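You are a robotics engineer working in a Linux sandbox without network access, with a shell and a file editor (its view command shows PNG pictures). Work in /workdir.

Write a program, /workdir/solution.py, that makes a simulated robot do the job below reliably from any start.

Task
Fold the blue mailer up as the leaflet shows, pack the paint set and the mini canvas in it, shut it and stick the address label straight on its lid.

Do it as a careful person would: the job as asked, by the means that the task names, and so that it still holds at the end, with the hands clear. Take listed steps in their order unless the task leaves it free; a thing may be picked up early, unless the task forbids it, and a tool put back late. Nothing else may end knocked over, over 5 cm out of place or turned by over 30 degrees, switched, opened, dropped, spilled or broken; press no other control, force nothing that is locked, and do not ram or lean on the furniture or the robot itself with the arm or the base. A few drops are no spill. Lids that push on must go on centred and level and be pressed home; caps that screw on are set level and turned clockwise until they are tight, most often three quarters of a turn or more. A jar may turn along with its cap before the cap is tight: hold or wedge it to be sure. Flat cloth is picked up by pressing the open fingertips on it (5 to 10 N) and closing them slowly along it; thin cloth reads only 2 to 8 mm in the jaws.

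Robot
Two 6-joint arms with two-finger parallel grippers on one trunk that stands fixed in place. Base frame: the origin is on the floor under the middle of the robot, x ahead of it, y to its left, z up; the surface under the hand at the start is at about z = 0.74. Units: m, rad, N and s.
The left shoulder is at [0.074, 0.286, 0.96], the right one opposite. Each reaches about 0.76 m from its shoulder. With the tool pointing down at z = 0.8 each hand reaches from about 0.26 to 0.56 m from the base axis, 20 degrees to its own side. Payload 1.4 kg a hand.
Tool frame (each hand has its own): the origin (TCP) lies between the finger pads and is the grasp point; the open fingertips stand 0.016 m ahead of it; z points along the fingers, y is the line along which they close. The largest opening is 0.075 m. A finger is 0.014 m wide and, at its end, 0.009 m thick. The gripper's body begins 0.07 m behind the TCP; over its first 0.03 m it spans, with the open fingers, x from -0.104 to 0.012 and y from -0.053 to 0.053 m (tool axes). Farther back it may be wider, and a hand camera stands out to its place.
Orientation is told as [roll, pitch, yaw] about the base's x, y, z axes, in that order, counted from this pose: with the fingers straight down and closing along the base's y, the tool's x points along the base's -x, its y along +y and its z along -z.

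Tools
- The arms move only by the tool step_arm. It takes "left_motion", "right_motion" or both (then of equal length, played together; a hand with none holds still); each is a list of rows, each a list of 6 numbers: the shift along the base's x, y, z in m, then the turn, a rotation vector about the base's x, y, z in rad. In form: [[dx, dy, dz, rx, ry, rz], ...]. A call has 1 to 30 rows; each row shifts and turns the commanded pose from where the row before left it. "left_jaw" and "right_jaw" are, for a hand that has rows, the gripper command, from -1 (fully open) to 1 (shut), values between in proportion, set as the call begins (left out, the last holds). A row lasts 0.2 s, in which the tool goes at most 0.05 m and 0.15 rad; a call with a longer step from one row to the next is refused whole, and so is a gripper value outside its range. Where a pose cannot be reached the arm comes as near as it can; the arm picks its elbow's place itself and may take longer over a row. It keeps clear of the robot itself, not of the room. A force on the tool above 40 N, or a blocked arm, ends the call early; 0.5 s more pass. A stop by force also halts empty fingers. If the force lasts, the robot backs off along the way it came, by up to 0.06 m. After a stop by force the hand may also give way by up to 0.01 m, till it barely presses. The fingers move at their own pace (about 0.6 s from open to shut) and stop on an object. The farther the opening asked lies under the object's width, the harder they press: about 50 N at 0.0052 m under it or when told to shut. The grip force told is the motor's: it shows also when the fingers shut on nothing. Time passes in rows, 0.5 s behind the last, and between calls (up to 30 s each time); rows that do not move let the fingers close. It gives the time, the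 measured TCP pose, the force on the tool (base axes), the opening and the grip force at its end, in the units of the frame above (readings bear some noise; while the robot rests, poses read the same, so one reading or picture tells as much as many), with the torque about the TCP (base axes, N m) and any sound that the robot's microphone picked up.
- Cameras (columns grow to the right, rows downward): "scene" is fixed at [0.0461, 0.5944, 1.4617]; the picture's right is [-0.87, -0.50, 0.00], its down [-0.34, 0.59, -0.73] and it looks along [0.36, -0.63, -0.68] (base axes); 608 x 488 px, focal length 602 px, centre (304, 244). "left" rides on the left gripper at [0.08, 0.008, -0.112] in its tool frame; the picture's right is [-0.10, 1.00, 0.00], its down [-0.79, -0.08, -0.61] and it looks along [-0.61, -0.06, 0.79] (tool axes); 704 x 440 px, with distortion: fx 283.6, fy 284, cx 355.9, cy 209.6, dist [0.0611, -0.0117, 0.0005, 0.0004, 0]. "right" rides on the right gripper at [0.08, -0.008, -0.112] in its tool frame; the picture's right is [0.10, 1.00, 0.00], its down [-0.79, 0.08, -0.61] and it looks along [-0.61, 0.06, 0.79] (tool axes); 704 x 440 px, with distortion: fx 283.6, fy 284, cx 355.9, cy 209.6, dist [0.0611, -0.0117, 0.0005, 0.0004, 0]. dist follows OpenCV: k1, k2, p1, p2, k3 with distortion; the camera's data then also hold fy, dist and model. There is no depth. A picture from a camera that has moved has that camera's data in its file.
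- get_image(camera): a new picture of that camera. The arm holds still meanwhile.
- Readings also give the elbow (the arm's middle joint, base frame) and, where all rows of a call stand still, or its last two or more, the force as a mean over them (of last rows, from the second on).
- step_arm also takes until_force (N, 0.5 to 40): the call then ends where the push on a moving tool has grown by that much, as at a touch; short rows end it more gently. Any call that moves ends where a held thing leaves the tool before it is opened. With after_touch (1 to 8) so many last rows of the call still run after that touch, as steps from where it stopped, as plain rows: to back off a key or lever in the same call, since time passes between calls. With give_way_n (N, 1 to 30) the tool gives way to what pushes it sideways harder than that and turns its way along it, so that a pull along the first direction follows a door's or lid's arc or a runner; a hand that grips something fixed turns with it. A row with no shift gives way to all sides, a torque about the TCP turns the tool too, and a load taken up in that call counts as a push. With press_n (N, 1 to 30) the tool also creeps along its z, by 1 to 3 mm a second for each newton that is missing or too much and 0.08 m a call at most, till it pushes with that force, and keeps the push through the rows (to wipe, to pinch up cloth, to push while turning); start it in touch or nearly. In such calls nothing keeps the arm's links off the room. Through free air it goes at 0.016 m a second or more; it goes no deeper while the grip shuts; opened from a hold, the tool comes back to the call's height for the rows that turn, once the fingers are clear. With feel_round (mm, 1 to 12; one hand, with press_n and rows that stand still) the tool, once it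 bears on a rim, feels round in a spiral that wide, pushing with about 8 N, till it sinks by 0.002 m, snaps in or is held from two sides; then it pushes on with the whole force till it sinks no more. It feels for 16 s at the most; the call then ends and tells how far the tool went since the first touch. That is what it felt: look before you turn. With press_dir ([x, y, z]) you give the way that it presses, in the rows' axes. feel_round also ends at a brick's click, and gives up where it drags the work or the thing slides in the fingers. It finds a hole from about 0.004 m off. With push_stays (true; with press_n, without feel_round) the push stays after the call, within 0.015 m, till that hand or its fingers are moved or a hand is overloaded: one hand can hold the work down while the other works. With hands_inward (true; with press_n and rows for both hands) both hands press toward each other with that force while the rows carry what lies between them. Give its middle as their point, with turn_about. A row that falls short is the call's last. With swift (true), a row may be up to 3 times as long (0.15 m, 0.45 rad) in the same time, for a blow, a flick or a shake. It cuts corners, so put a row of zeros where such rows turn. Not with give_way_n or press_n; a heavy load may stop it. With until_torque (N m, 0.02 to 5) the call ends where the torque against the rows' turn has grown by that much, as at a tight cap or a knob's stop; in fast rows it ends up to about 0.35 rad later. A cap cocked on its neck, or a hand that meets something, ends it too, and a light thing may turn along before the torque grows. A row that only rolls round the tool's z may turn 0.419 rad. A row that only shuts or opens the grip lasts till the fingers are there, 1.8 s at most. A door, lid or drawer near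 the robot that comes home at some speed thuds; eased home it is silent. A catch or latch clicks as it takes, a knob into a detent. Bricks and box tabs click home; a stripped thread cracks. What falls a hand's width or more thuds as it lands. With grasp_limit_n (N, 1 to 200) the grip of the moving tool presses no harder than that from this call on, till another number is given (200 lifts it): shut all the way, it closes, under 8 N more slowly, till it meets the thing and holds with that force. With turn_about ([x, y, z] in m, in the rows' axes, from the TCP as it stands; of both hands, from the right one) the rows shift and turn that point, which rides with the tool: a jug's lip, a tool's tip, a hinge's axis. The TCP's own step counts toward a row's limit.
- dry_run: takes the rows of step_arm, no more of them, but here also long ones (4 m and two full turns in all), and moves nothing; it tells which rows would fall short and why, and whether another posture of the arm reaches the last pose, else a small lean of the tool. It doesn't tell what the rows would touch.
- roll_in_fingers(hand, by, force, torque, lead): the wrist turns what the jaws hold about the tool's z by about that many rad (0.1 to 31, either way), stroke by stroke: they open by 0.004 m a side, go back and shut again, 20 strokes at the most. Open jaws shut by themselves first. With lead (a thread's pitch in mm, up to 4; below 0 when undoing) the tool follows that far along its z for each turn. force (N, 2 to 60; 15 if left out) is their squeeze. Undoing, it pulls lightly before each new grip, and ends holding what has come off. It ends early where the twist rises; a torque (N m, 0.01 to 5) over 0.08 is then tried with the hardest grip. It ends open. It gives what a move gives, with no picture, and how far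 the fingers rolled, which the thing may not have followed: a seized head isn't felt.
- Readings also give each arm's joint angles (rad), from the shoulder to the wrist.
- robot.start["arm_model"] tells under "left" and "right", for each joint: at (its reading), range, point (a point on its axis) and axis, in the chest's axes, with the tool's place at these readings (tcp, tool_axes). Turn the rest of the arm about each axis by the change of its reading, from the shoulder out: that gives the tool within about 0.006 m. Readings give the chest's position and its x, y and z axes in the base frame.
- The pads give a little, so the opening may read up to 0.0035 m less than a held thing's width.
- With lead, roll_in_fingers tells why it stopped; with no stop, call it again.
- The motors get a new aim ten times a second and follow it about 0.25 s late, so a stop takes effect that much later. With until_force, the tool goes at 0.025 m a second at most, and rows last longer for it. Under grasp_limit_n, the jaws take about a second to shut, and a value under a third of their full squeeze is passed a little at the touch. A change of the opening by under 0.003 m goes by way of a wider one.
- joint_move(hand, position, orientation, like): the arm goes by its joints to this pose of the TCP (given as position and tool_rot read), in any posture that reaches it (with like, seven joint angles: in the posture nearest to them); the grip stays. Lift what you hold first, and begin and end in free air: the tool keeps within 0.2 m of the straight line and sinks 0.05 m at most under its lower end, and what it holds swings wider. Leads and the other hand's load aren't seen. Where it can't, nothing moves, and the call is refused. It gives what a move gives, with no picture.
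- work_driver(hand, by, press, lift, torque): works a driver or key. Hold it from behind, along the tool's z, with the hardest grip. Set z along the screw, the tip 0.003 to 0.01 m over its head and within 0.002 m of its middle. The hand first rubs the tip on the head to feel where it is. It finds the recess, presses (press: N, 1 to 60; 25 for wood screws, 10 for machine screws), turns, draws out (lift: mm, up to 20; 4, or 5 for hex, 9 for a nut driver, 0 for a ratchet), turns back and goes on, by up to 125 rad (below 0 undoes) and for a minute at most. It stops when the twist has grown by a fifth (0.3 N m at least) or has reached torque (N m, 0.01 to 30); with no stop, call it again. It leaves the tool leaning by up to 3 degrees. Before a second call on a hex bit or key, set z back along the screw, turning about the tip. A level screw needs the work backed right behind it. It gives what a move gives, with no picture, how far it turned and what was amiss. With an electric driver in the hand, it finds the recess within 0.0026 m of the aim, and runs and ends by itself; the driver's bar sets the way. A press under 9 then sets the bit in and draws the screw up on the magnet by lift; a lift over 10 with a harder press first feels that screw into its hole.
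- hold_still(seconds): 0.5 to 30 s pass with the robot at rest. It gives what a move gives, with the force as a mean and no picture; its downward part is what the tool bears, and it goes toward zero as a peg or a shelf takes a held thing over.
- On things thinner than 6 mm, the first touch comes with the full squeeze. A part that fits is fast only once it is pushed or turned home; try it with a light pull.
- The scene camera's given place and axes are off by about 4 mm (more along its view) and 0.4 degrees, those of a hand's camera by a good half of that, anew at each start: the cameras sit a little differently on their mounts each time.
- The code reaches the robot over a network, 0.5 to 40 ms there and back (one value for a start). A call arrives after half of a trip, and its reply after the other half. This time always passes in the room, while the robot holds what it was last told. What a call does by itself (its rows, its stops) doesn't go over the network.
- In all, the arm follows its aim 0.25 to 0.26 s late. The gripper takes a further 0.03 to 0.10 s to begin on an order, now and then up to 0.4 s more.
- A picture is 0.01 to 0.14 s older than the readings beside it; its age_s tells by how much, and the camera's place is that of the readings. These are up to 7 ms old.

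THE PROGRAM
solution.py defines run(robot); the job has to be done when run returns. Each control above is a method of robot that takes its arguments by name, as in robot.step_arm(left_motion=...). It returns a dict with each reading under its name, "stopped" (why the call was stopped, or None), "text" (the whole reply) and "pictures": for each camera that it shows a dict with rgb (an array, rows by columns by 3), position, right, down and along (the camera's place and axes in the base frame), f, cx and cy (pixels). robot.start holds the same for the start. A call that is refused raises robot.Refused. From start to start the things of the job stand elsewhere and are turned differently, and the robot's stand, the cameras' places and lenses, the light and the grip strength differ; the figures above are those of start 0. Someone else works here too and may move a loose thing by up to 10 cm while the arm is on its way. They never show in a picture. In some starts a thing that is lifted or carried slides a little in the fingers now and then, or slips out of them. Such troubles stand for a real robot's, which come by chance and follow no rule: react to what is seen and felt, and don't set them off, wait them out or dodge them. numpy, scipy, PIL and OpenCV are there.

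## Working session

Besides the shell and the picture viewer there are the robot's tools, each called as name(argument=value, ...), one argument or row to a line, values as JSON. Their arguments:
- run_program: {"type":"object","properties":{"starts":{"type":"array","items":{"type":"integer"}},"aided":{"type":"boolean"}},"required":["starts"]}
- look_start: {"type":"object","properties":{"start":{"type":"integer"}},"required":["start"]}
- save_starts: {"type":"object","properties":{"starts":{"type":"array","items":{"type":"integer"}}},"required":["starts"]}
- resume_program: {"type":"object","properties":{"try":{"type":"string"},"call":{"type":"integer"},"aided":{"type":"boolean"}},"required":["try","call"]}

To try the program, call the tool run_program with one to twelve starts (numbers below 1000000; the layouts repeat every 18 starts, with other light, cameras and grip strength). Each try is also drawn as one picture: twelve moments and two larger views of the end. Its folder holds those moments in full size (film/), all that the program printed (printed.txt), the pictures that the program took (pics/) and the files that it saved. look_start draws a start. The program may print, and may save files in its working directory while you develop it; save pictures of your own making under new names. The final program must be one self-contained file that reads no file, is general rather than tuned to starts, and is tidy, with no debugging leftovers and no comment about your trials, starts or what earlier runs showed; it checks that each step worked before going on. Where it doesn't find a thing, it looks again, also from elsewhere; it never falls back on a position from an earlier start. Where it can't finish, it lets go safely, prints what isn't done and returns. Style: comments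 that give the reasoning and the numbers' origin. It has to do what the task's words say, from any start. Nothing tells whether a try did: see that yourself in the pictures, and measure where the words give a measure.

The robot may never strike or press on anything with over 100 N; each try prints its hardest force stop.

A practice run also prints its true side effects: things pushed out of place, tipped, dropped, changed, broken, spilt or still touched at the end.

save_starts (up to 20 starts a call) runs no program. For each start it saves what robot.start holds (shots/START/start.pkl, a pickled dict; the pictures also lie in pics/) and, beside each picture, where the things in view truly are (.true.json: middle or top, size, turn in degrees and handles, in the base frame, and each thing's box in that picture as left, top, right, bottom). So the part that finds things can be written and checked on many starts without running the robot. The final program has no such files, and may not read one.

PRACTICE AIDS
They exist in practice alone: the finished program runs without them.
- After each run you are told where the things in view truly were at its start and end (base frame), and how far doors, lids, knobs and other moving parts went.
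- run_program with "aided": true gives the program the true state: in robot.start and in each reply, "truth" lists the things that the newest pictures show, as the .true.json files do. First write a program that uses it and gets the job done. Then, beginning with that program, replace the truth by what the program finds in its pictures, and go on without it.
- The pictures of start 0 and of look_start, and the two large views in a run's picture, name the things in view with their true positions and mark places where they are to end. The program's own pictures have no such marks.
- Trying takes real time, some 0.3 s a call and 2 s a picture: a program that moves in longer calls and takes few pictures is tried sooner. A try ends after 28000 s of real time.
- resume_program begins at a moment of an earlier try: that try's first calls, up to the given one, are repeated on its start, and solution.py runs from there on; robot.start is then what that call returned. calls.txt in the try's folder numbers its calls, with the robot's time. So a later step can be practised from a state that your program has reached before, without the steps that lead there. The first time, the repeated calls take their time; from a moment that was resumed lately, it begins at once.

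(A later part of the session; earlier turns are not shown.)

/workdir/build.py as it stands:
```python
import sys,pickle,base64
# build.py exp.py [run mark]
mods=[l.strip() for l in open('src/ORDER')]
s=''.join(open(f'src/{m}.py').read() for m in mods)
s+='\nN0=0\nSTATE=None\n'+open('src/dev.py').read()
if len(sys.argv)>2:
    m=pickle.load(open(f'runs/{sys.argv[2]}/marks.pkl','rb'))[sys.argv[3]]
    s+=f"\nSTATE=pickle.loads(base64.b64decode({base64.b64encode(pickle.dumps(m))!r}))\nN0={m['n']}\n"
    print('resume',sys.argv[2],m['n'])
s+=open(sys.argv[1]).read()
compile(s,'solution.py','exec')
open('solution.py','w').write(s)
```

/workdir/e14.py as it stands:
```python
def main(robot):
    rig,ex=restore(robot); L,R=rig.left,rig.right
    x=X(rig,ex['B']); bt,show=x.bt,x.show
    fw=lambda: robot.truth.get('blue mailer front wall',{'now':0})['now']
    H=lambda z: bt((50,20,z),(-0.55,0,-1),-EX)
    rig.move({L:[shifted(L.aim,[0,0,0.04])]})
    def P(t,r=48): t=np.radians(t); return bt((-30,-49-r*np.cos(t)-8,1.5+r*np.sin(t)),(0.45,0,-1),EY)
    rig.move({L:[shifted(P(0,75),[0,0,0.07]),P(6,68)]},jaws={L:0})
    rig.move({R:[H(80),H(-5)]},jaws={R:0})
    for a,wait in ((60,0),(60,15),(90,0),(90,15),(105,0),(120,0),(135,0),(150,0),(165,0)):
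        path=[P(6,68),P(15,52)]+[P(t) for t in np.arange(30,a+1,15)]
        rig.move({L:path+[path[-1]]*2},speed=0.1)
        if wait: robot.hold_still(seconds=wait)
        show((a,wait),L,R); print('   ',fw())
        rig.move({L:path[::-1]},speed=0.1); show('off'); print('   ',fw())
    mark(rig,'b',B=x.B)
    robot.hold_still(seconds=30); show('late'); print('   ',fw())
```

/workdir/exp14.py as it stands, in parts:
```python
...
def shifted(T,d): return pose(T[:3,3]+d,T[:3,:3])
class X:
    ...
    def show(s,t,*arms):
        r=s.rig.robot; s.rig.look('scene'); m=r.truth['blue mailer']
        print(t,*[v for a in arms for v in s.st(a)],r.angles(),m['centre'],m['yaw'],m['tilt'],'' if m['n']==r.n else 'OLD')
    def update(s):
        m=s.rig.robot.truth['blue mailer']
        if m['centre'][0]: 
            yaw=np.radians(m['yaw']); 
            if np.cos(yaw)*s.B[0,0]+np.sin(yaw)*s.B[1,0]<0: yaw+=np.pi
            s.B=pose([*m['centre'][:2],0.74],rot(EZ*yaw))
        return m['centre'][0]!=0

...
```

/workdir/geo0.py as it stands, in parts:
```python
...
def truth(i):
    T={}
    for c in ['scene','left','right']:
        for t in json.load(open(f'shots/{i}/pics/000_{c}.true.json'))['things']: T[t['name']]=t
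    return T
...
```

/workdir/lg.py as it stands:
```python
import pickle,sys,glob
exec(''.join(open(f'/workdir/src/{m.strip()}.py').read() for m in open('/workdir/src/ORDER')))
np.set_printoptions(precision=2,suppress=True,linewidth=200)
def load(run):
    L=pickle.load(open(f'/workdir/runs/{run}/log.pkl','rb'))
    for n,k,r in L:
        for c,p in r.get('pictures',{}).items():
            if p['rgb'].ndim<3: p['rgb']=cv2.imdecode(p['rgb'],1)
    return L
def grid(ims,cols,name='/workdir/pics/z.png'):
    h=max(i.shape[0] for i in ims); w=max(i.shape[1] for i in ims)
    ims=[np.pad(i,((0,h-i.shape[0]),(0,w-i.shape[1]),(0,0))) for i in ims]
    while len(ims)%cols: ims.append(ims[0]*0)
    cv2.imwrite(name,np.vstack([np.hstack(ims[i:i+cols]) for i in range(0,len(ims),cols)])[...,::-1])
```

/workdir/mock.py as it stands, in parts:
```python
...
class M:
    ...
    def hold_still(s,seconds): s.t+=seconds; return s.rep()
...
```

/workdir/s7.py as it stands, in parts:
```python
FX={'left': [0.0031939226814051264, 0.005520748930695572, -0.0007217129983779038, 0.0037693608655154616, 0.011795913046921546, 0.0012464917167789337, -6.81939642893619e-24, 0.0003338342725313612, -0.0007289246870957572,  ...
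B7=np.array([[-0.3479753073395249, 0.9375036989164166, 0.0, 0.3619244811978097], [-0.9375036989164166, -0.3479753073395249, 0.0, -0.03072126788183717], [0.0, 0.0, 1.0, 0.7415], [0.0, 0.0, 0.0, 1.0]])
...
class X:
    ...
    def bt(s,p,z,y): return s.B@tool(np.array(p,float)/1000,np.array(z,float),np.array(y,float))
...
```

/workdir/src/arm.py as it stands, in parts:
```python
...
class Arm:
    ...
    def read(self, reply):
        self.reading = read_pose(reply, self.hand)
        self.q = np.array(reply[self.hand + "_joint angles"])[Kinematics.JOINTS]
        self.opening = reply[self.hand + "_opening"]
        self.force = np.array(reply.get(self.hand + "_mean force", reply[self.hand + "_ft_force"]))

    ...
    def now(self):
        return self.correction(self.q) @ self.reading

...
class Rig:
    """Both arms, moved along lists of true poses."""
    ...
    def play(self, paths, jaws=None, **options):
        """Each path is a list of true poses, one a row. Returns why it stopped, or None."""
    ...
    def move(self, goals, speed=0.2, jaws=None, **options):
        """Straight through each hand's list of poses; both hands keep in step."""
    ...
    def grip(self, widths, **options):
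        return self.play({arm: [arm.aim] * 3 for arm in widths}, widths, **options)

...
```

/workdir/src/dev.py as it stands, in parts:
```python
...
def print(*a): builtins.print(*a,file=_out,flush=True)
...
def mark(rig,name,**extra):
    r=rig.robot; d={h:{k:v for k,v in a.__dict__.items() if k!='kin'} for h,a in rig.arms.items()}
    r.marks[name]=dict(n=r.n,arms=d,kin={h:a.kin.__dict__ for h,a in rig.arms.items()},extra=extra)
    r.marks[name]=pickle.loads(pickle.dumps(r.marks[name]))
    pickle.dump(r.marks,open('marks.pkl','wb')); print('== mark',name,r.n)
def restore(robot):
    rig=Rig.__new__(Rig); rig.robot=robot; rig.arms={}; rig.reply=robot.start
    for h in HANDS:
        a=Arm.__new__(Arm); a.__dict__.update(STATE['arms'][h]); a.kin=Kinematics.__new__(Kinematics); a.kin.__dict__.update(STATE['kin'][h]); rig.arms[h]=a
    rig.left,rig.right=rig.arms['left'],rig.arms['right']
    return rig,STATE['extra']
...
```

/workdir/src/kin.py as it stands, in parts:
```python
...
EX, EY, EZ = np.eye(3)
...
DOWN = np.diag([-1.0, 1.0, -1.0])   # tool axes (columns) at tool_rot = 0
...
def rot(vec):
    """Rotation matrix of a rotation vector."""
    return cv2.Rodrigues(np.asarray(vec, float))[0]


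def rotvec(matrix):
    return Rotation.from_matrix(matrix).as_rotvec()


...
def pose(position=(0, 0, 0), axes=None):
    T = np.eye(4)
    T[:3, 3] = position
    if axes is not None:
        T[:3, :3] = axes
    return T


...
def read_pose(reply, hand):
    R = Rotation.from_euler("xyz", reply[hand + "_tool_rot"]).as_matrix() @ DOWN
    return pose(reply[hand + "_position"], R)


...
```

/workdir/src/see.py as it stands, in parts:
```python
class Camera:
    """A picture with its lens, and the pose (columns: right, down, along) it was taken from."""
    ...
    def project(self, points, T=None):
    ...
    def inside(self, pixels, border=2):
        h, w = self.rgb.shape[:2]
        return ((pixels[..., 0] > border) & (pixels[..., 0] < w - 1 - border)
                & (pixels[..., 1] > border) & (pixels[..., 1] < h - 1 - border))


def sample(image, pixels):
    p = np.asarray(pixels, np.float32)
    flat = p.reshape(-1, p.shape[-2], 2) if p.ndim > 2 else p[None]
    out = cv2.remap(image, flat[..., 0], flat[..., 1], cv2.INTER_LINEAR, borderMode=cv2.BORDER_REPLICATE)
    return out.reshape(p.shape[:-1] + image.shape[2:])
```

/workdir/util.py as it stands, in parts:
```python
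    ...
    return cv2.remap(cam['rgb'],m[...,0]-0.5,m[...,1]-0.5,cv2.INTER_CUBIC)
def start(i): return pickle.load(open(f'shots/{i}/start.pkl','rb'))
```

resume_program(
  try="020_start7",
  call=78,
  aided=true,
)

```text
start 7: the program ran to its end; ended at 214 s after 43 calls; force stops 1, the hardest at 40 N; side effects: post mailer is still touched; picture: runs/021_start7/film.png
truly, at the start (base frame, m): blue mailer middle [0.362, -0.031, 0.741], turned -110.0 degrees; paint set middle [0.493, -0.265, 0.75], turned 102.0 degrees; blue mailer inside top [0.366, -0.032, 0.743], turned -110.0 degrees; mini canvas middle [0.409, -0.436, 0.748], turned 106.0 degrees; address label middle [0.53, 0.19, 0.815], turned -84.0 degrees; easel cheek middle [0.381, -0.558, 0.827], turned -90.0 degrees; easel cheek middle [0.381, -0.6, 0.827], turned -90.0 degrees; cross bar middle [0.38, -0.642, 0.764], turned 0.0 degrees; easel parts holder middle [0.38, -0.6, 0.749], turned -90.0 degrees; easel foot middle [0.375, -0.785, 0.752], turned -90.0 degrees; blue mailer left inner wall middle [0.425, 0.141, 0.741], turned to 0.0 degrees (shut 90.0, open 0.0); blue mailer left front ear middle [0.327, 0.096, 0.741], turned to -0.0 degrees (shut 90.0, open 0.0); blue mailer left wall top middle [0.414, 0.111, 0.741], turned to 0.0 degrees (shut 90.0, open 0.0); label feeder middle [0.577, 0.194, 0.777], turned -84.0 degrees; blue mailer left outer wall middle [0.403, 0.08, 0.741], turned to -0.0 degrees (shut 90.0, open 0.0); blue mailer right inner wall middle [0.298, -0.202, 0.741], turned to -0.0 degrees (shut 90.0, open 0.0)
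truly, at the end (base frame, m): blue mailer middle [0.36, -0.014, 0.741], turned -112.0 degrees; paint set middle [0.492, -0.265, 0.749], turned 103.0 degrees; blue mailer inside top [0.363, -0.015, 0.743], turned -112.0 degrees; mini canvas middle [0.409, -0.436, 0.748], turned 106.0 degrees; address label middle [0.53, 0.19, 0.815], turned -84.0 degrees; blue mailer front wall middle [0.287, 0.015, 0.747], turned to 10.3 degrees (shut 90.0, open 0.0); blue mailer right outer wall middle [0.316, -0.123, 0.742], turned to 0.1 degrees (shut 90.0, open 0.0); blue mailer right back ear middle [0.392, -0.141, 0.742], turned to 0.1 degrees (shut 90.0, open 0.0); blue mailer back wall middle [0.433, -0.043, 0.742], turned to 0.0 degrees (shut 90.0, open 0.0); blue mailer left front ear middle [0.328, 0.113, 0.747], turned to 0.0 degrees (shut 90.0, open 0.0); blue mailer right wall top middle [0.304, -0.154, 0.742], turned to -0.0 degrees (shut 90.0, open 0.0); blue mailer right front ear middle [0.249, -0.084, 0.747], turned to -0.0 degrees (shut 90.0, open 0.0); blue mailer right inner wall middle [0.292, -0.184, 0.742], turned to -0.0 degrees (shut 90.0, open 0.0); blue mailer right lid wing middle [0.467, -0.163, 0.742], turned to 0.1 degrees (shut 90.0, open 0.0); blue mailer lid middle [0.504, -0.071, 0.742], turned to -0.0 degrees (shut 90.0, open 0.0); blue mailer left outer wall middle [0.403, 0.096, 0.742], turned to 0.4 degrees (shut 90.0, open 0.0)
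truly, parts that move: blue mailer left inner wall turns from 90 (shut) to 0 (open) degrees: 0 at the start, 0 to 0 on the way, -0 at the end; blue mailer left front ear turns from 90 (shut) to 0 (open) degrees: -0 at the start, -0 to -0 on the way, 0 at the end; blue mailer left wall top turns from 90 (shut) to 0 (open) degrees: 0 at the start, -0.1 to 0 on the way, -0.1 at the end; blue mailer left outer wall turns from 90 (shut) to 0 (open) degrees: -0 at the start, -0 to 0.7 on the way, 0.4 at the end; blue mailer right inner wall turns from 90 (shut) to 0 (open) degrees: -0 at the start, -0 to -0 on the way, -0 at the end; blue mailer right wall top turns from 90 (shut) to 0 (open) degrees: -0 at the start, -0 to -0 on the way, -0 at the end; blue mailer right outer wall turns from 90 (shut) to 0 (open) degrees: -0 at the start, -0 to 0.5 on the way, 0.1 at the end; blue mailer right back ear turns from 90 (shut) to 0 (open) degrees: 0 at the start, 0 to 0.1 on the way, 0.1 at the end
```

```bash
cd /workdir; cat runs/$(ls runs | tail -1)/out.txt | sed -z 's/\n    / =>/g'
```

```text
(60, 0) [-35.66 -88.28  52.47] [21.7 -1. ] [-0.6 -3.9  1.2] 0.0 [45.76 18.78  4.25] [-28.8  -1.3] [ 7.5 -0.1 17.6] 0.1 fw=10 [0.359, -0.017, 0.741] -112.0 0  =>10.3
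off fw=10 [0.359, -0.017, 0.741] -112.0 0  =>10.3
(60, 15) [-35.55 -88.91  51.17] [21.7 -1.1] [-0.6 -4.   0.4] 0.0 [45.69 18.96  4.25] [-28.9  -1.3] [ 7.4  0.5 16.9] 0.1 fw=10 [0.359, -0.016, 0.741] -112.0 0  =>10.3
off fw=10 [0.359, -0.016, 0.741] -112.0 0  =>10.3
(90, 0) [-35.06 -64.87  57.64] [21.7 -1.1] [-0.6 -4.3  0.5] 0.0 [44.41 18.76  4.55] [-29.2  -1.3] [ 5.4  0.5 15. ] 0.1 fw=10 [0.359, -0.016, 0.741] -112.0 0  =>10.3
off fw=10 [0.359, -0.016, 0.741] -112.0 0  =>10.3
(90, 15) [-34.49 -64.98  57.85] [21.7 -1.1] [-1.  -4.   1.3] 0.0 [44.18 18.66  4.67] [-29.3  -1.4] [ 5.1  0.8 14.9] 0.1 fw=10 [0.359, -0.015, 0.741] -112.0 0  =>10.3
off fw=10 [0.359, -0.015, 0.741] -112.0 0  =>10.3
(105, 0) [-36.21 -52.6   56.73] [21.7 -1.2] [-0.7 -4.1  0.3] 0.0 [43.29 18.69  4.96] [-29.4  -1.3] [ 4.6  0.3 14.1] 0.1 fw=10 [0.359, -0.015, 0.741] -112.0 0  =>10.3
off fw=10 [0.359, -0.015, 0.741] -112.0 0  =>10.3
(120, 0) [-34.16 -39.76  50.66] [21.7 -1.1] [-0.6 -4.   1. ] 0.0 [43.07 18.6   4.98] [-29.5  -1.4] [ 4.7  0.6 13.8] 0.1 fw=10 [0.359, -0.015, 0.741] -112.0 0  =>10.3
off fw=10 [0.359, -0.015, 0.741] -112.0 0  =>10.3
(135, 0) [-35.36 -29.16  44.12] [21.7 -1.1] [-1.  -4.8  0.8] 0.0 [42.69 18.5   4.86] [-29.5  -1.4] [ 4.2  0.4 13.6] 0.1 fw=10 [0.359, -0.015, 0.741] -112.0 0  =>10.3
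off fw=10 [0.359, -0.015, 0.741] -112.0 0  =>10.3
(150, 0) [-35.9  -23.47  33.96] [21.5 -1.4] [-1.3 -4.6  1.3] 0.0 [42.47 18.41  4.97] [-29.6  -1.4] [ 3.7  1.  13.4] 0.1 fw=10 [0.359, -0.015, 0.741] -112.0 0  =>10.3
off fw=10 [0.359, -0.014, 0.741] -112.0 0  =>10.3
(165, 0) [-36.71 -19.33  21.8 ] [21.5 -1.5] [-0.8 -4.3  1.3] 0.0 [42.35 18.48  4.97] [-29.6  -1.4] [ 3.9  0.4 13. ] 0.1 fw=10 [0.359, -0.014, 0.741] -112.0 0  =>10.3
off fw=10 [0.359, -0.014, 0.741] -112.0 0  =>10.3
== mark b 119
late fw=10 [0.36, -0.014, 0.741] -112.0 0  =>10.3
```

```bash
cd /workdir; python3 - <<'EOF'
from lg import *
L=load('020_start7')
C=read_pose(L[0][2],'left')
for n,k,r in L[1:]:
    if n!='step_arm': continue
    for row in k.get('left_motion',[]): C=pose(C[:3,3]+row[:3],rot(row[3:])@C[:3,:3])
    Rd=read_pose(r,'left')
    if r['stopped']: print(r['stopped']); print([l for l in r['text'].splitlines() if not l.startswith(('left_','right_','chest'))])
    if r['stopped'] or abs(r['left_ft_force'][2])<6: print(r['n'],(Rd[:3,3]-C[:3,3])*1000,np.degrees(rotvec(Rd[:3,:3]@C[:3,:3].T)),r['left_ft_force'])
EOF
```

```text
1 [-0.1  0.  -0.1] [0. 0. 0.] [-0.7, 0.0, 0.2]
2 [0.19 0.57 1.2 ] [-0.21  0.12  0.37] [-4.3, 5.0, 0.1]
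12 [-3.11  2.55 -2.3 ] [0.83 0.38 0.31] [-0.6, -0.9, -2.6]
stopped in row 1 (left hand): the force on the tool passed its limit at 40 N (the readings are from after the stop); the commanded pose is now the measured one
['t: 22.7', "left joints allow a turn about the tool's z of: [1.047, -3.142]", 'stops so far: 1, the hardest at 40 N', 'stopped in row 1 (left hand): the force on the tool passed its limit at 40 N (the readings are from after the stop); the commanded pose is now the measured one']
16 [ 1.28  0.66 11.95] [ 0.7  -0.26 -0.1 ] [-1.6, 0.0, 4.6]
25 [1.39 2.65 7.79] [ 1.02 -0.54 -0.43] [4.0, -5.1, -2.1]
37 [-7.2   7.49 34.13] [ 3.27  1.36 -0.09] [-1.8, -1.2, 5.3]
38 [-1.21  4.08  9.88] [1.55 0.8  0.29] [-0.1, -0.3, -0.9]
51 [-1.38  4.85  9.76] [ 1.73  0.62 -0.16] [1.8, -3.6, -1.6]
64 [-2.72  5.91 10.04] [ 2.2   0.75 -0.33] [3.5, -4.6, -0.8]
76 [-4.82  7.2  34.68] [ 3.08  1.18 -0.09] [-0.6, -0.7, 2.7]
77 [-4.03  6.18 10.73] [ 2.37  1.24 -0.11] [-0.8, 0.4, -0.6]
```

```bash
cd /workdir; python3 - <<'EOF'
from lg import *
L=load('020_start7')
C=read_pose(L[0][2],'left')
for n,k,r in L[1:]:
    if n!='step_arm': continue
    for row in k.get('left_motion',[]): C=pose(C[:3,3]+row[:3],rot(row[3:])@C[:3,:3])
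    Rd=read_pose(r,'left')
    if 8<r['n']<42: print(r['n'],len(k.get('left_motion',[])),k.get('left_jaw'),r['t'],Rd[:3,3]*1000,(Rd[:3,3]-C[:3,3])*1000,np.degrees(rotvec(Rd[:3,:3]@C[:3,:3].T)),r['left_ft_force'],[l for l in r['text'].splitlines()[1:] if not l.startswith(('left','right_','chest','stop'))])
EOF
```

```text
9 4 None 17.6 [304.3  27.7 764.6] [-2.1   3.47 13.14] [ 1.61 -0.33  0.2 ] [-5.1, -2.2, 22.5] []
11 3 -1.0 19.3 [300.1  30.  766.3] [-6.3   5.77 14.84] [1.86 0.86 0.37] [-2.7, -5.0, 23.0] []
12 1 None 20.0 [303.3  26.9 774.1] [-3.11  2.55 -2.3 ] [0.83 0.38 0.31] [-0.6, -0.9, -2.6] []
14 6 None 21.8 [297.7  28.1 754.8] [0.08 1.56 9.55] [ 0.69  0.05 -0.11] [-3.7, -1.2, 27.8] []
16 9 1.0 22.7 [298.9  27.2 757.2] [ 1.28  0.66 11.95] [ 0.7  -0.26 -0.1 ] [-1.6, 0.0, 4.6] []
18 4 None 24.2 [300.5  27.4 759.6] [ 2.43  1.9  22.26] [ 1.48 -1.44 -0.11] [-7.3, -3.7, 24.8] []
20 4 None 25.6 [301.7  27.7 763.6] [ 1.66  2.74 23.35] [ 1.94 -1.12 -0.29] [-2.9, -3.3, 24.0] []
22 3 None 26.9 [303.9  26.7 767.8] [ 1.8   2.37 25.23] [ 2.   -1.06 -0.37] [-1.8, -3.7, 24.9] []
24 3 -1.0 28.1 [303.   27.4 768.3] [ 0.9   3.07 25.73] [ 1.91 -0.6  -0.43] [-3.1, -4.3, 25.5] []
25 1 None 28.9 [303.5  27.1 775.3] [1.39 2.65 7.79] [ 1.02 -0.54 -0.43] [4.0, -5.1, -2.1] []
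27 7 None 30.9 [295.8  29.1 754.7] [ 0.46  2.22 21.4 ] [ 1.42 -0.29 -0.1 ] [-2.6, -1.4, 27.2] []
29 9 1.0 38.1 [296.4  29.4 755. ] [ 1.06  2.52 21.7 ] [ 1.99 -0.55  0.02] [-3.9, -1.1, 25.6] []
31 4 None 40.0 [298.7  29.7 760. ] [-1.65  4.39 23.09] [ 2.23 -0.18 -0.01] [-3.7, -3.7, 24.4] []
33 4 None 41.4 [300.8  29.3 763.6] [-1.44  4.5  24.2 ] [ 2.3  -0.1  -0.29] [-4.1, -3.8, 24.9] []
35 3 None 43.1 [303.   28.7 766.7] [-1.2   4.49 25.33] [ 2.05 -0.04 -0.44] [-2.2, -3.1, 24.5] []
37 3 -1.0 45.7 [297.   31.7 775.5] [-7.2   7.49 34.13] [ 3.27  1.36 -0.09] [-1.8, -1.2, 5.3] []
38 1 None 46.4 [303.   28.4 776.2] [-1.21  4.08  9.88] [1.55 0.8  0.29] [-0.1, -0.3, -0.9] []
40 7 None 48.4 [295.9  34.2 754.6] [ 0.56  4.32 21.31] [ 1.3  -0.12 -0.1 ] [-2.7, -1.2, 26.5] []
```

```bash
cd /workdir; python3 - <<'EOF'
s=open('e14.py').read()
s=s.replace("    rig.move({L:[shifted(L.aim,[0,0,0.04])]})\n","    rig.move({L:[shifted(L.aim,[0,0,0.04])]*3}); L.command,L.aim=L.reading,L.now(); show('start',L); x.update()\n")
s=s.replace("[P(6,68),P(15,52)]","[P(3,68),P(5,56),P(15,50)]").replace("P(6,68)]},jaws","P(3,68)]},jaws")
s=s.replace("        show((a,wait),L,R); print('   ',fw())\n","        show((a,wait),L,R); print('   ',fw())\n        if 0<fw()<30: return\n")
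open('e14.py','w').write(s)
EOF
cat s7.py e14.py > exp14.py; python3 build.py exp14.py 020_start7 a; python3 mock.py 7 2
```

```text
resume 020_start7 78
late  [0, 0, 0] 0 0 OLD
    0
```

resume_program(
  try="020_start7",
  call=78,
  aided=true,
)

```text
start 7: the program ran to its end; ended at 110 s after 6 calls; force stops 0; side effects: post mailer is still touched; picture: runs/022_start7/film.png
truly, at the start (base frame, m): blue mailer middle [0.362, -0.031, 0.741], turned -110.0 degrees; paint set middle [0.493, -0.265, 0.75], turned 102.0 degrees; blue mailer inside top [0.366, -0.032, 0.743], turned -110.0 degrees; mini canvas middle [0.409, -0.436, 0.748], turned 106.0 degrees; address label middle [0.53, 0.19, 0.815], turned -84.0 degrees; easel cheek middle [0.381, -0.558, 0.827], turned -90.0 degrees; easel cheek middle [0.381, -0.6, 0.827], turned -90.0 degrees; cross bar middle [0.38, -0.642, 0.764], turned 0.0 degrees; easel parts holder middle [0.38, -0.6, 0.749], turned -90.0 degrees; easel foot middle [0.375, -0.785, 0.752], turned -90.0 degrees; blue mailer left inner wall middle [0.425, 0.141, 0.741], turned to 0.0 degrees (shut 90.0, open 0.0); blue mailer left front ear middle [0.327, 0.096, 0.741], turned to -0.0 degrees (shut 90.0, open 0.0); blue mailer left wall top middle [0.414, 0.111, 0.741], turned to 0.0 degrees (shut 90.0, open 0.0); label feeder middle [0.577, 0.194, 0.777], turned -84.0 degrees; blue mailer left outer wall middle [0.403, 0.08, 0.741], turned to -0.0 degrees (shut 90.0, open 0.0); blue mailer right inner wall middle [0.298, -0.202, 0.741], turned to -0.0 degrees (shut 90.0, open 0.0)
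truly, at the end (base frame, m): blue mailer middle [0.361, -0.015, 0.741], turned -113.0 degrees; paint set middle [0.492, -0.265, 0.749], turned 103.0 degrees; blue mailer inside top [0.365, -0.016, 0.743], turned -113.0 degrees; mini canvas middle [0.409, -0.436, 0.748], turned 106.0 degrees; address label middle [0.53, 0.19, 0.815], turned -84.0 degrees; blue mailer front wall middle [0.29, 0.015, 0.747], turned to 11.5 degrees (shut 90.0, open 0.0); blue mailer right outer wall middle [0.316, -0.123, 0.742], turned to 0.0 degrees (shut 90.0, open 0.0); blue mailer right back ear middle [0.391, -0.142, 0.742], turned to 0.1 degrees (shut 90.0, open 0.0); blue mailer back wall middle [0.434, -0.045, 0.741], turned to 0.0 degrees (shut 90.0, open 0.0); blue mailer left front ear middle [0.332, 0.113, 0.747], turned to 0.0 degrees (shut 90.0, open 0.0); blue mailer right wall top middle [0.303, -0.154, 0.742], turned to -0.0 degrees (shut 90.0, open 0.0); blue mailer right front ear middle [0.25, -0.083, 0.747], turned to 0.0 degrees (shut 90.0, open 0.0); blue mailer right inner wall middle [0.291, -0.183, 0.742], turned to -0.0 degrees (shut 90.0, open 0.0); blue mailer left outer wall middle [0.407, 0.094, 0.742], turned to 0.1 degrees (shut 90.0, open 0.0); blue mailer right lid wing middle [0.466, -0.166, 0.742], turned to 0.1 degrees (shut 90.0, open 0.0); blue mailer lid middle [0.505, -0.075, 0.742], turned to -0.0 degrees (shut 90.0, open 0.0)
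truly, parts that move: blue mailer left inner wall turns from 90 (shut) to 0 (open) degrees: 0 at the start, 0 to 0 on the way, -0 at the end; blue mailer left front ear turns from 90 (shut) to 0 (open) degrees: -0 at the start, -0 to -0 on the way, 0 at the end; blue mailer left wall top turns from 90 (shut) to 0 (open) degrees: 0 at the start, 0 to 0 on the way, -0 at the end; blue mailer left outer wall turns from 90 (shut) to 0 (open) degrees: -0 at the start, -0 to 0.6 on the way, 0.1 at the end; blue mailer right inner wall turns from 90 (shut) to 0 (open) degrees: -0 at the start, -0 to -0 on the way, -0 at the end; blue mailer front wall turns from 90 (shut) to 0 (open) degrees: 10.3 at the start, 10.3 to 11.5 on the way, 11.5 at the end; blue mailer right front ear turns from 90 (shut) to 0 (open) degrees: 0 at the start, 0 to 0 on the way, 0 at the end; blue mailer back wall turns from 90 (shut) to 0 (open) degrees: -0 at the start, -0 to -0 on the way, 0 at the end
```

```bash
cd /workdir; cat runs/$(ls runs | tail -1)/out.txt | sed -z 's/\n    / =>/g'
```

```text
start [-37.37 -81.29  68.84] [ -1.3 -20.9] [ 1.7  1.3 -2. ] 75.1 fw=10 low=1 [0.357, -0.022, 0.742] -112.0 0 
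(60, 0) [-30.48 -81.1   45.69] [23.2  0.1] [-0.5 -3.2  0.6] 0.0 [43.43 20.13  4.81] [-29.5  -1. ] [ 5.   2.  14.4] 0.0 fw=12 [0.361, -0.015, 0.741] -113.0 0  =>11.5
```

```bash
cd /workdir; cat geo0.py | head -30; ls shots/0 shots/0/pics
```

```text
import json,numpy as np
acc={}
def truth(i):
    T={}
    for c in ['scene','left','right']:
        for t in json.load(open(f'shots/{i}/pics/000_{c}.true.json'))['things']: T[t['name']]=t
    return T
def pose(T):
    m=T['blue mailer']; a=np.radians(m['yaw']); c=np.array(m['centre'])
    u=np.array([np.cos(a),np.sin(a),0]); v=np.array([-np.sin(a),np.cos(a),0])
    s=0
    for n,t in T.items():
        if 'pivot' in t and n.startswith('blue'):
            d=np.array(t['centre'])-c
            if 'left' in n: s-=np.sign(d@u)
            if 'right' in n: s+=np.sign(d@u)
    if s<0: a+=np.pi
    return c,(a+np.pi)%(2*np.pi)-np.pi
if __name__=='__main__':
  for i in range(18):
    T=truth(i); c,a=pose(T)
    print(i,c,round(np.degrees(a)), 'rel to nominal',round((np.degrees(a)+90+180)%360-180))
    R=np.array([[np.cos(a),-np.sin(a),0],[np.sin(a),np.cos(a),0],[0,0,1]])
    for n,t in T.items():
        if n.startswith('blue mailer ') and 'pivot' in t:
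            acc.setdefault(n,[]).append(np.r_[(np.array(t['centre'])-c)@R,(np.array(t['pivot'])-c)@R,np.array(t['axis'])@R,(np.array(t['handles'][0])-c)@R if 'handles' in t else [0,0,0],t['now'],t['shut_open']])
  np.set_printoptions(precision=1,suppress=True,linewidth=200)
  for n,v in sorted(acc.items()):
    v=np.array(v); m=v.mean(0)
    print(f'{n[12:]:18s}',len(v),'c',m[:3]*1000,'piv',m[3:6]*1000,'ax',m[6:9],'h',m[9:12]*1000,'sd',v[:,:2].std(0)*1000)
shots/0:
pics
start.pkl

shots/0/pics:
000_left.json
000_left.png
000_left.true.json
000_right.json
000_right.png
000_right.true.json
000_scene.json
000_scene.png
000_scene.true.json
```

```bash
cd /workdir; cat > maps.py <<'EOF'
from lg import *
import geo0
S=0.0035
xs=np.arange(0.95,0.0,-S); ys=np.arange(0.62,-0.62,-S)
X,Y=np.meshgrid(xs,ys,indexing='ij'); P=np.stack([X,Y,0*X+0.74],-1)
def px(p): return (int((0.62-p[1])/S),int((0.95-p[0])/S))
ims=[]
for i in range(18):
    st=pickle.load(open(f'shots/{i}/start.pkl','rb'))
    im=np.zeros(X.shape+(3,),np.uint8); best=np.zeros(X.shape)
    for n in ('scene','left','right'):
        c=Camera(st['pictures'][n]); p=c.project(P); rgb=sample(c.rgb,p)
        front=((P-c.T[:3,3])@c.T[:3,2])>0.05
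        ok=c.inside(p)&front
        f=rgb.astype(float); sat=(f.max(-1)-f.min(-1))/(f.max(-1)+20)
        sc=ok*(0.01+(sat>0.18)*(f.max(-1)>70)*(2 if n=='scene' else 1)+(0.5 if n=='scene' else 0))
        im[sc>best]=rgb[sc>best]; best=np.maximum(best,sc)
    T=geo0.truth(i)
    for n,t in T.items():
        if 'size' in t and len(t['size'])==3 and not n.startswith('blue'):
            a=np.radians(t['yaw']); R=rot(EZ*a); q=[np.array(t['centre'])+R@(np.array(t['size'])*[u,v,0]/2) for u,v in((1,1),(1,-1),(-1,-1),(-1,1))]
            cv2.polylines(im,[np.array([px(k) for k in q])],True,(255,0,0),1)
    for x in np.arange(0.1,0.91,0.1):
        for y in np.arange(-0.6,0.61,0.1): cv2.circle(im,px((x,y)),1,(0,255,0) if abs(y)<0.01 or abs(x-0.4)<0.01 else (0,0,0),-1)
    cv2.putText(im,str(i),(5,20),0,0.7,(255,255,0),2)
    ims.append(im)
grid(ims[:9],3,'pics/m0.png'); grid(ims[9:],3,'pics/m1.png')
EOF
python3 maps.py
```

```text
(no output)
```

View /workdir/pics/m0.png

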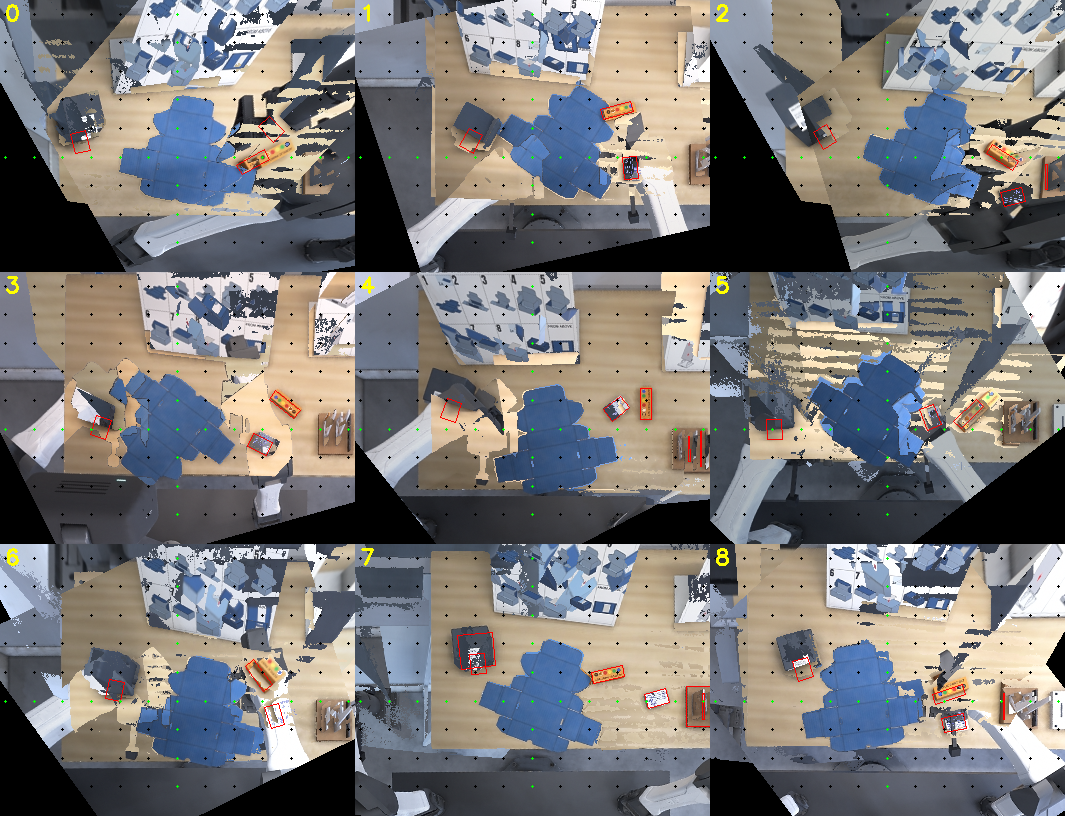

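View /workdir/pics/m1.png

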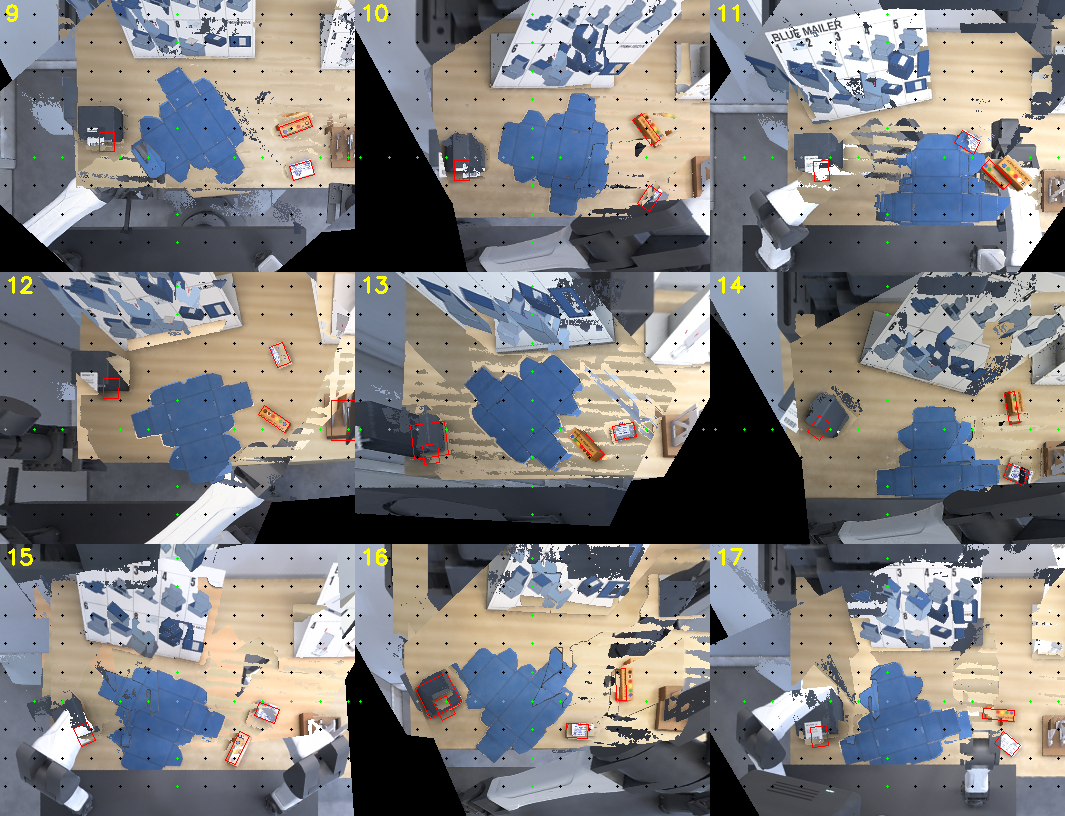

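```bash
cd /workdir; cat >> s7.py <<'EOF'
def sync(a): a.command,a.aim=a.reading,a.now()
def ang(robot,*names): return [robot.truth.get('blue mailer '+n,{'now':-1})['now'] for n in names]
EOF
cat > e15.py <<'EOF'
def main(robot):
    rig=Rig(robot); L,R=rig.left,rig.right
    for h,a in rig.arms.items(): a.fix=np.array(FX[h]); a.aim=a.now()
    B=B7.copy(); B[2,3]=0.74
    x=X(rig,B); bt,show=x.bt,x.show
    A=lambda: print('   ',ang(robot,'right outer wall','right wall top','right inner wall'))
    rig.move({L:pose([0.26,0.3,1.0],DOWN)})
    def S(a,z,w=70,u=146):
        t=np.radians(a); y=np.array([-np.cos(t),0,-np.sin(t)]); zz=np.array([np.sin(t),0,-np.cos(t)])
        return bt(np.array([u,22,z])-y*w/2,zz,y)
    rig.move({R:S(-1.5,40)},jaws={R:0.075})
    rig.move({R:[S(-1.5,15,72),S(-1.5,-6,72)]},speed=0.05); show('down',R)
    rig.play({R:[R.aim]*9},{R:0},grasp_limit_n=10); show(('shut',rig.reply['right_gripper_force']),R)
    w=R.opening*1000
    for a in (10,20,30,40):
        rig.move({R:[S(a,-6-a*0.2,w)]},speed=0.03); show(a,R); A()
    rig.grip({R:0.075},grasp_limit_n=200)
    rig.move({R:[shifted(R.aim,[0,0,0.04])]*2}); sync(R); show('off'); x.update(); A()
    mark(rig,'a',B=x.B)
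    H=lambda z: bt((20,0,z),(0.55,0,-1),-EX)
    def P(u,z,l): l=np.radians(l); return bt((u,0,z),(-np.sin(l),0,-np.cos(l)),-EX)
    rig.move({R:[P(235,70,20),P(230,20,45),P(225,5,45)]},jaws={R:0})
    rig.move({L:[H(80),H(-4)]},jaws={L:0})
    def Q(t,r=105,l=None): s=np.radians(t); return P(88+r*np.cos(s),3+r*np.sin(s),max(20,45-t/2))
    rig.move({R:[P(200,5,45)]*2},speed=0.05); show('under',R); A()
    for a,wait in ((45,0),(45,15),(75,0),(75,15),(95,0),(110,0)):
        path=[Q(t) for t in list(np.arange(15,a,15))+[a]]
        rig.move({R:path+[path[-1]]*2},speed=0.15)
        if wait: robot.hold_still(seconds=wait)
        show((a,wait),R); A()
        rig.move({R:path[::-1]},speed=0.15); show('off'); A()
    mark(rig,'b',B=x.B)
    robot.hold_still(seconds=30); show('late'); A()
EOF
cat s7.py e15.py > exp15.py; python3 build.py exp15.py; python3 mock.py 7 3
```

```text
== mark b 47
late  [0, 0, 0] 0 0 OLD
    [-1, -1, -1]
```

run_program(
  starts=[7],
  aided=true,
)

```text
start 7: the program ran to its end; ended at 26 s after 18 calls; force stops 0; side effects: none; picture: runs/023_start7/film.png
truly, at the start (base frame, m): blue mailer middle [0.362, -0.031, 0.741], turned -110.0 degrees; paint set middle [0.493, -0.265, 0.75], turned 102.0 degrees; blue mailer inside top [0.366, -0.032, 0.743], turned -110.0 degrees; mini canvas middle [0.409, -0.436, 0.748], turned 106.0 degrees; address label middle [0.53, 0.19, 0.815], turned -84.0 degrees; easel cheek middle [0.381, -0.558, 0.827], turned -90.0 degrees; easel cheek middle [0.381, -0.6, 0.827], turned -90.0 degrees; cross bar middle [0.38, -0.642, 0.764], turned 0.0 degrees; easel parts holder middle [0.38, -0.6, 0.749], turned -90.0 degrees; easel foot middle [0.375, -0.785, 0.752], turned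 -90.0 degrees; blue mailer left inner wall middle [0.425, 0.141, 0.741], turned to 0.0 degrees (shut 90.0, open 0.0); blue mailer left front ear middle [0.327, 0.096, 0.741], turned to -0.0 degrees (shut 90.0, open 0.0); blue mailer left wall top middle [0.414, 0.111, 0.741], turned to 0.0 degrees (shut 90.0, open 0.0); label feeder middle [0.577, 0.194, 0.777], turned -84.0 degrees; blue mailer left outer wall middle [0.403, 0.08, 0.741], turned to -0.0 degrees (shut 90.0, open 0.0); blue mailer right inner wall middle [0.298, -0.202, 0.741], turned to -0.0 degrees (shut 90.0, open 0.0)
truly, at the end (base frame, m): blue mailer middle [0.357, -0.033, 0.742], turned -110.0 degrees; paint set middle [0.492, -0.267, 0.75], turned 103.0 degrees; blue mailer inside top [0.361, -0.034, 0.743], turned -110.0 degrees; mini canvas middle [0.409, -0.436, 0.748], turned 106.0 degrees; address label middle [0.53, 0.19, 0.815], turned -84.0 degrees; blue mailer right inner wall middle [0.296, -0.204, 0.75], turned to 16.6 degrees (shut 90.0, open 0.0); blue mailer right wall top middle [0.306, -0.175, 0.742], turned to 0.3 degrees (shut 90.0, open 0.0); blue mailer right outer wall middle [0.317, -0.144, 0.742], turned to 0.0 degrees (shut 90.0, open 0.0); blue mailer right front ear middle [0.249, -0.106, 0.742], turned to 0.0 degrees (shut 90.0, open 0.0); blue mailer right back ear middle [0.394, -0.159, 0.742], turned to 0.0 degrees (shut 90.0, open 0.0); blue mailer right lid wing middle [0.47, -0.178, 0.742], turned to -0.0 degrees (shut 90.0, open 0.0); blue mailer front wall middle [0.284, -0.006, 0.742], turned to 0.0 degrees (shut 90.0, open 0.0); blue mailer back wall middle [0.431, -0.06, 0.742], turned to -0.0 degrees (shut 90.0, open 0.0); blue mailer lid middle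 [0.504, -0.086, 0.742], turned to -0.0 degrees (shut 90.0, open 0.0); easel cheek middle [0.381, -0.558, 0.827], turned -90.0 degrees; blue mailer tuck flap middle [0.572, -0.111, 0.741], turned to 0.0 degrees (shut 90.0, open 0.0)
truly, parts that move: blue mailer left inner wall turns from 90 (shut) to 0 (open) degrees: 0 at the start, 0 to 0 on the way, 0 at the end; blue mailer left front ear turns from 90 (shut) to 0 (open) degrees: -0 at the start, -0 to -0 on the way, -0 at the end; blue mailer left wall top turns from 90 (shut) to 0 (open) degrees: 0 at the start, 0 to 0 on the way, 0 at the end; blue mailer left outer wall turns from 90 (shut) to 0 (open) degrees: -0 at the start, -0 to -0 on the way, -0 at the end; blue mailer right inner wall turns from 90 (shut) to 0 (open) degrees: -0 at the start, -0 to 43 on the way, 16.6 at the end; blue mailer front wall turns from 90 (shut) to 0 (open) degrees: 0 at the start, 0 to 0 on the way, 0 at the end; blue mailer right wall top turns from 90 (shut) to 0 (open) degrees: -0 at the start, -0 to 13.9 on the way, 0.3 at the end; blue mailer right outer wall turns from 90 (shut) to 0 (open) degrees: -0 at the start, -0.2 to -0 on the way, 0 at the end
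EXC
```

```bash
cd /workdir; cat runs/$(ls runs | tail -1)/out.txt | sed -z 's/\n    / =>/g' | sed -E 's/ (riw|row|rwt)=[0-9-]+//g'
```

```text
down [181.82  20.28   0.81] [-1.7 -0.5] [ 4.8  2.2 26.9] 74.3 [0.362, -0.031, 0.742] -110.0 0 
('shut', 7.3) [181.37  18.6    0.39] [-1.8 -0.8] [ 2.3  2.8 24.7] 66.9 [0.36, -0.032, 0.742] -110.0 0 
10 [180.    18.74   7.32] [10.1 -1.4] [ 3.9  3.4 25.4] 65.1 [0.36, -0.032, 0.742] -110.0 0  =>[-0.2, 7.1, 8.2]
20 [178.4   18.17  12.88] [19.7 -1.3] [-0.2  3.  25.5] 64.1 [0.36, -0.032, 0.742] -110.0 0  =>[-0.2, 12.8, 14.0]
30 [175.51  18.56  18.46] [28.9 -0.9] [-4.   3.9 27. ] 63.0 [0.36, -0.032, 0.742] -110.0 0  =>[-0.2, 13.9, 25.3]
40 [177.46  17.85  24.43] [38.5 -1.1] [-6.6  3.9 16.3] 56.1 [0.354, -0.035, 0.742] -109.0 0  =>[-0.2, 9.1, 43.0]
off [0.357, -0.033, 0.742] -110.0 0  =>[0.0, 0.3, 16.6]
== mark a 17
Traceback (most recent call last):
  File "solution.py", line 400, in run =>try: main(rec) =>     ~~~~^^^^^
  File "solution.py", line 460, in main =>rig.move({R:[P(235,70,20),P(230,20,45),P(225,5,45)]},jaws={R:0}) =>~~~~~~~~^^^^^^^^^^^^^^^^^^^^^^^^^^^^^^^^^^^^^^^^^^^^^^^^^^^^^^^^
  File "solution.py", line 278, in move =>return self.play(paths, jaws, **options) =>       ~~~~~~~~~^^^^^^^^^^^^^^^^^^^^^^^^
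  File "solution.py", line 264, in play =>raise Trouble(next(l for l in reply["text"].splitlines() if "out of reach" in l))
<run_path>.Trouble: right hand out of reach, approached as far as the arm can: row 11 (row 11: the arm would meet the robot's body; short by 0.004 m and 0.035 rad)
```

```bash
cd /workdir; cat > e16.py <<'EOF'
def main(robot):
    rig,ex=restore(robot); L,R=rig.left,rig.right
    x=X(rig,ex['B']); bt,show=x.bt,x.show
    A=lambda: print('   ',ang(robot,'right outer wall','right wall top','right inner wall'))
    rig.move({R:[R.aim]*2}); sync(R); show('start'); A(); x.update()
    H=lambda z: bt((20,0,z),(0.55,0,-1),-EX)
    def P(u,z,l): l=np.radians(l); return bt((u,22,z),(-np.sin(l),-0.25*np.sin(l),-np.cos(l)),-EX)
    rig.move({R:[P(235,70,20),P(230,20,35),P(225,5,35)]},jaws={R:0})
    rig.move({L:[H(80),H(-4)]},jaws={L:0})
    def Q(t,r=100,l=None): s=np.radians(t); return P(88+r*np.cos(s),3+r*np.sin(s),max(20,35-t/4))
    rig.move({R:[P(200,5,35)]*2},speed=0.05); show('under',R); A()
    for a,wait,r in ((45,0,100),(45,15,100),(75,0,100),(75,15,100),(95,0,90),(110,0,80),(120,0,60),(135,0,50)):
        path=[Q(t,r if t>50 else 100) for t in list(np.arange(15,a,15))+[a]]
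        rig.move({R:path+[path[-1]]*2},speed=0.15)
        if wait: robot.hold_still(seconds=wait)
        show((a,wait),R); A()
        rig.move({R:path[::-1]},speed=0.15); show('off'); A()
    mark(rig,'b',B=x.B)
    robot.hold_still(seconds=30); show('late'); A()
EOF
cat s7.py e16.py > exp16.py; python3 build.py exp16.py 023_start7 a; python3 mock.py 7 3
```

```text
resume 023_start7 17
== mark b 57
late  [0, 0, 0] 0 0 OLD
    [-1, -1, -1]
```

resume_program(
  try="023_start7",
  call=17,
  aided=true,
)

```text
start 7: the program ran to its end; ended at 127 s after 42 calls; force stops 0; side effects: post mailer is still touched; picture: runs/024_start7/film.png
truly, at the start (base frame, m): blue mailer middle [0.362, -0.031, 0.741], turned -110.0 degrees; paint set middle [0.493, -0.265, 0.75], turned 102.0 degrees; blue mailer inside top [0.366, -0.032, 0.743], turned -110.0 degrees; mini canvas middle [0.409, -0.436, 0.748], turned 106.0 degrees; address label middle [0.53, 0.19, 0.815], turned -84.0 degrees; easel cheek middle [0.381, -0.558, 0.827], turned -90.0 degrees; easel cheek middle [0.381, -0.6, 0.827], turned -90.0 degrees; cross bar middle [0.38, -0.642, 0.764], turned 0.0 degrees; easel parts holder middle [0.38, -0.6, 0.749], turned -90.0 degrees; easel foot middle [0.375, -0.785, 0.752], turned -90.0 degrees; blue mailer left inner wall middle [0.425, 0.141, 0.741], turned to 0.0 degrees (shut 90.0, open 0.0); blue mailer left front ear middle [0.327, 0.096, 0.741], turned to -0.0 degrees (shut 90.0, open 0.0); blue mailer left wall top middle [0.414, 0.111, 0.741], turned to 0.0 degrees (shut 90.0, open 0.0); label feeder middle [0.577, 0.194, 0.777], turned -84.0 degrees; blue mailer left outer wall middle [0.403, 0.08, 0.741], turned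 to -0.0 degrees (shut 90.0, open 0.0); blue mailer right inner wall middle [0.298, -0.202, 0.741], turned to -0.0 degrees (shut 90.0, open 0.0)
truly, at the end (base frame, m): blue mailer middle [0.356, -0.033, 0.741], turned -110.0 degrees; paint set middle [0.491, -0.266, 0.749], turned 104.0 degrees; blue mailer inside top [0.359, -0.034, 0.743], turned -110.0 degrees; mini canvas middle [0.409, -0.436, 0.748], turned 106.0 degrees; address label middle [0.53, 0.19, 0.815], turned -84.0 degrees; blue mailer front wall middle [0.282, -0.006, 0.742], turned to 0.2 degrees (shut 90.0, open 0.0); blue mailer right wall top middle [0.319, -0.136, 0.8], turned to -0.7 degrees (shut 90.0, open 0.0); blue mailer right outer wall middle [0.322, -0.125, 0.769], turned to 70.1 degrees (shut 90.0, open 0.0); blue mailer right inner wall middle [0.315, -0.147, 0.83], turned to -1.7 degrees (shut 90.0, open 0.0); blue mailer back wall middle [0.43, -0.059, 0.742], turned to 0.0 degrees (shut 90.0, open 0.0); blue mailer right back ear middle [0.392, -0.159, 0.742], turned to 0.1 degrees (shut 90.0, open 0.0); blue mailer right front ear middle [0.247, -0.107, 0.742], turned to 0.0 degrees (shut 90.0, open 0.0); blue mailer left outer wall middle [0.395, 0.078, 0.742], turned to 0.0 degrees (shut 90.0, open 0.0); blue mailer left front ear middle [0.319, 0.093, 0.742], turned to 0.0 degrees (shut 90.0, open 0.0); blue mailer left back ear middle [0.464, 0.041, 0.742], turned to 0.0 degrees (shut 90.0, open 0.0); blue mailer lid middle [0.502, -0.085, 0.742], turned to -0.0 degrees (shut 90.0, open 0.0)
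truly, parts that move: blue mailer left inner wall turns from 90 (shut) to 0 (open) degrees: 0 at the start, 0 to 0 on the way, 0 at the end; blue mailer left front ear turns from 90 (shut) to 0 (open) degrees: -0 at the start, -0 to -0 on the way, 0 at the end; blue mailer left wall top turns from 90 (shut) to 0 (open) degrees: 0 at the start, 0 to 0 on the way, 0 at the end; blue mailer left outer wall turns from 90 (shut) to 0 (open) degrees: -0 at the start, -0 to 0.1 on the way, 0 at the end; blue mailer right inner wall turns from 90 (shut) to 0 (open) degrees: -0 at the start, -20.9 to 43.1 on the way, -1.7 at the end; blue mailer front wall turns from 90 (shut) to 0 (open) degrees: 0 at the start, 0 to 0.2 on the way, 0.2 at the end; blue mailer right wall top turns from 90 (shut) to 0 (open) degrees: -0 at the start, -11.6 to 14 on the way, -0.7 at the end; blue mailer right outer wall turns from 90 (shut) to 0 (open) degrees: -0 at the start, -0.2 to 137 on the way, 70.1 at the end
```

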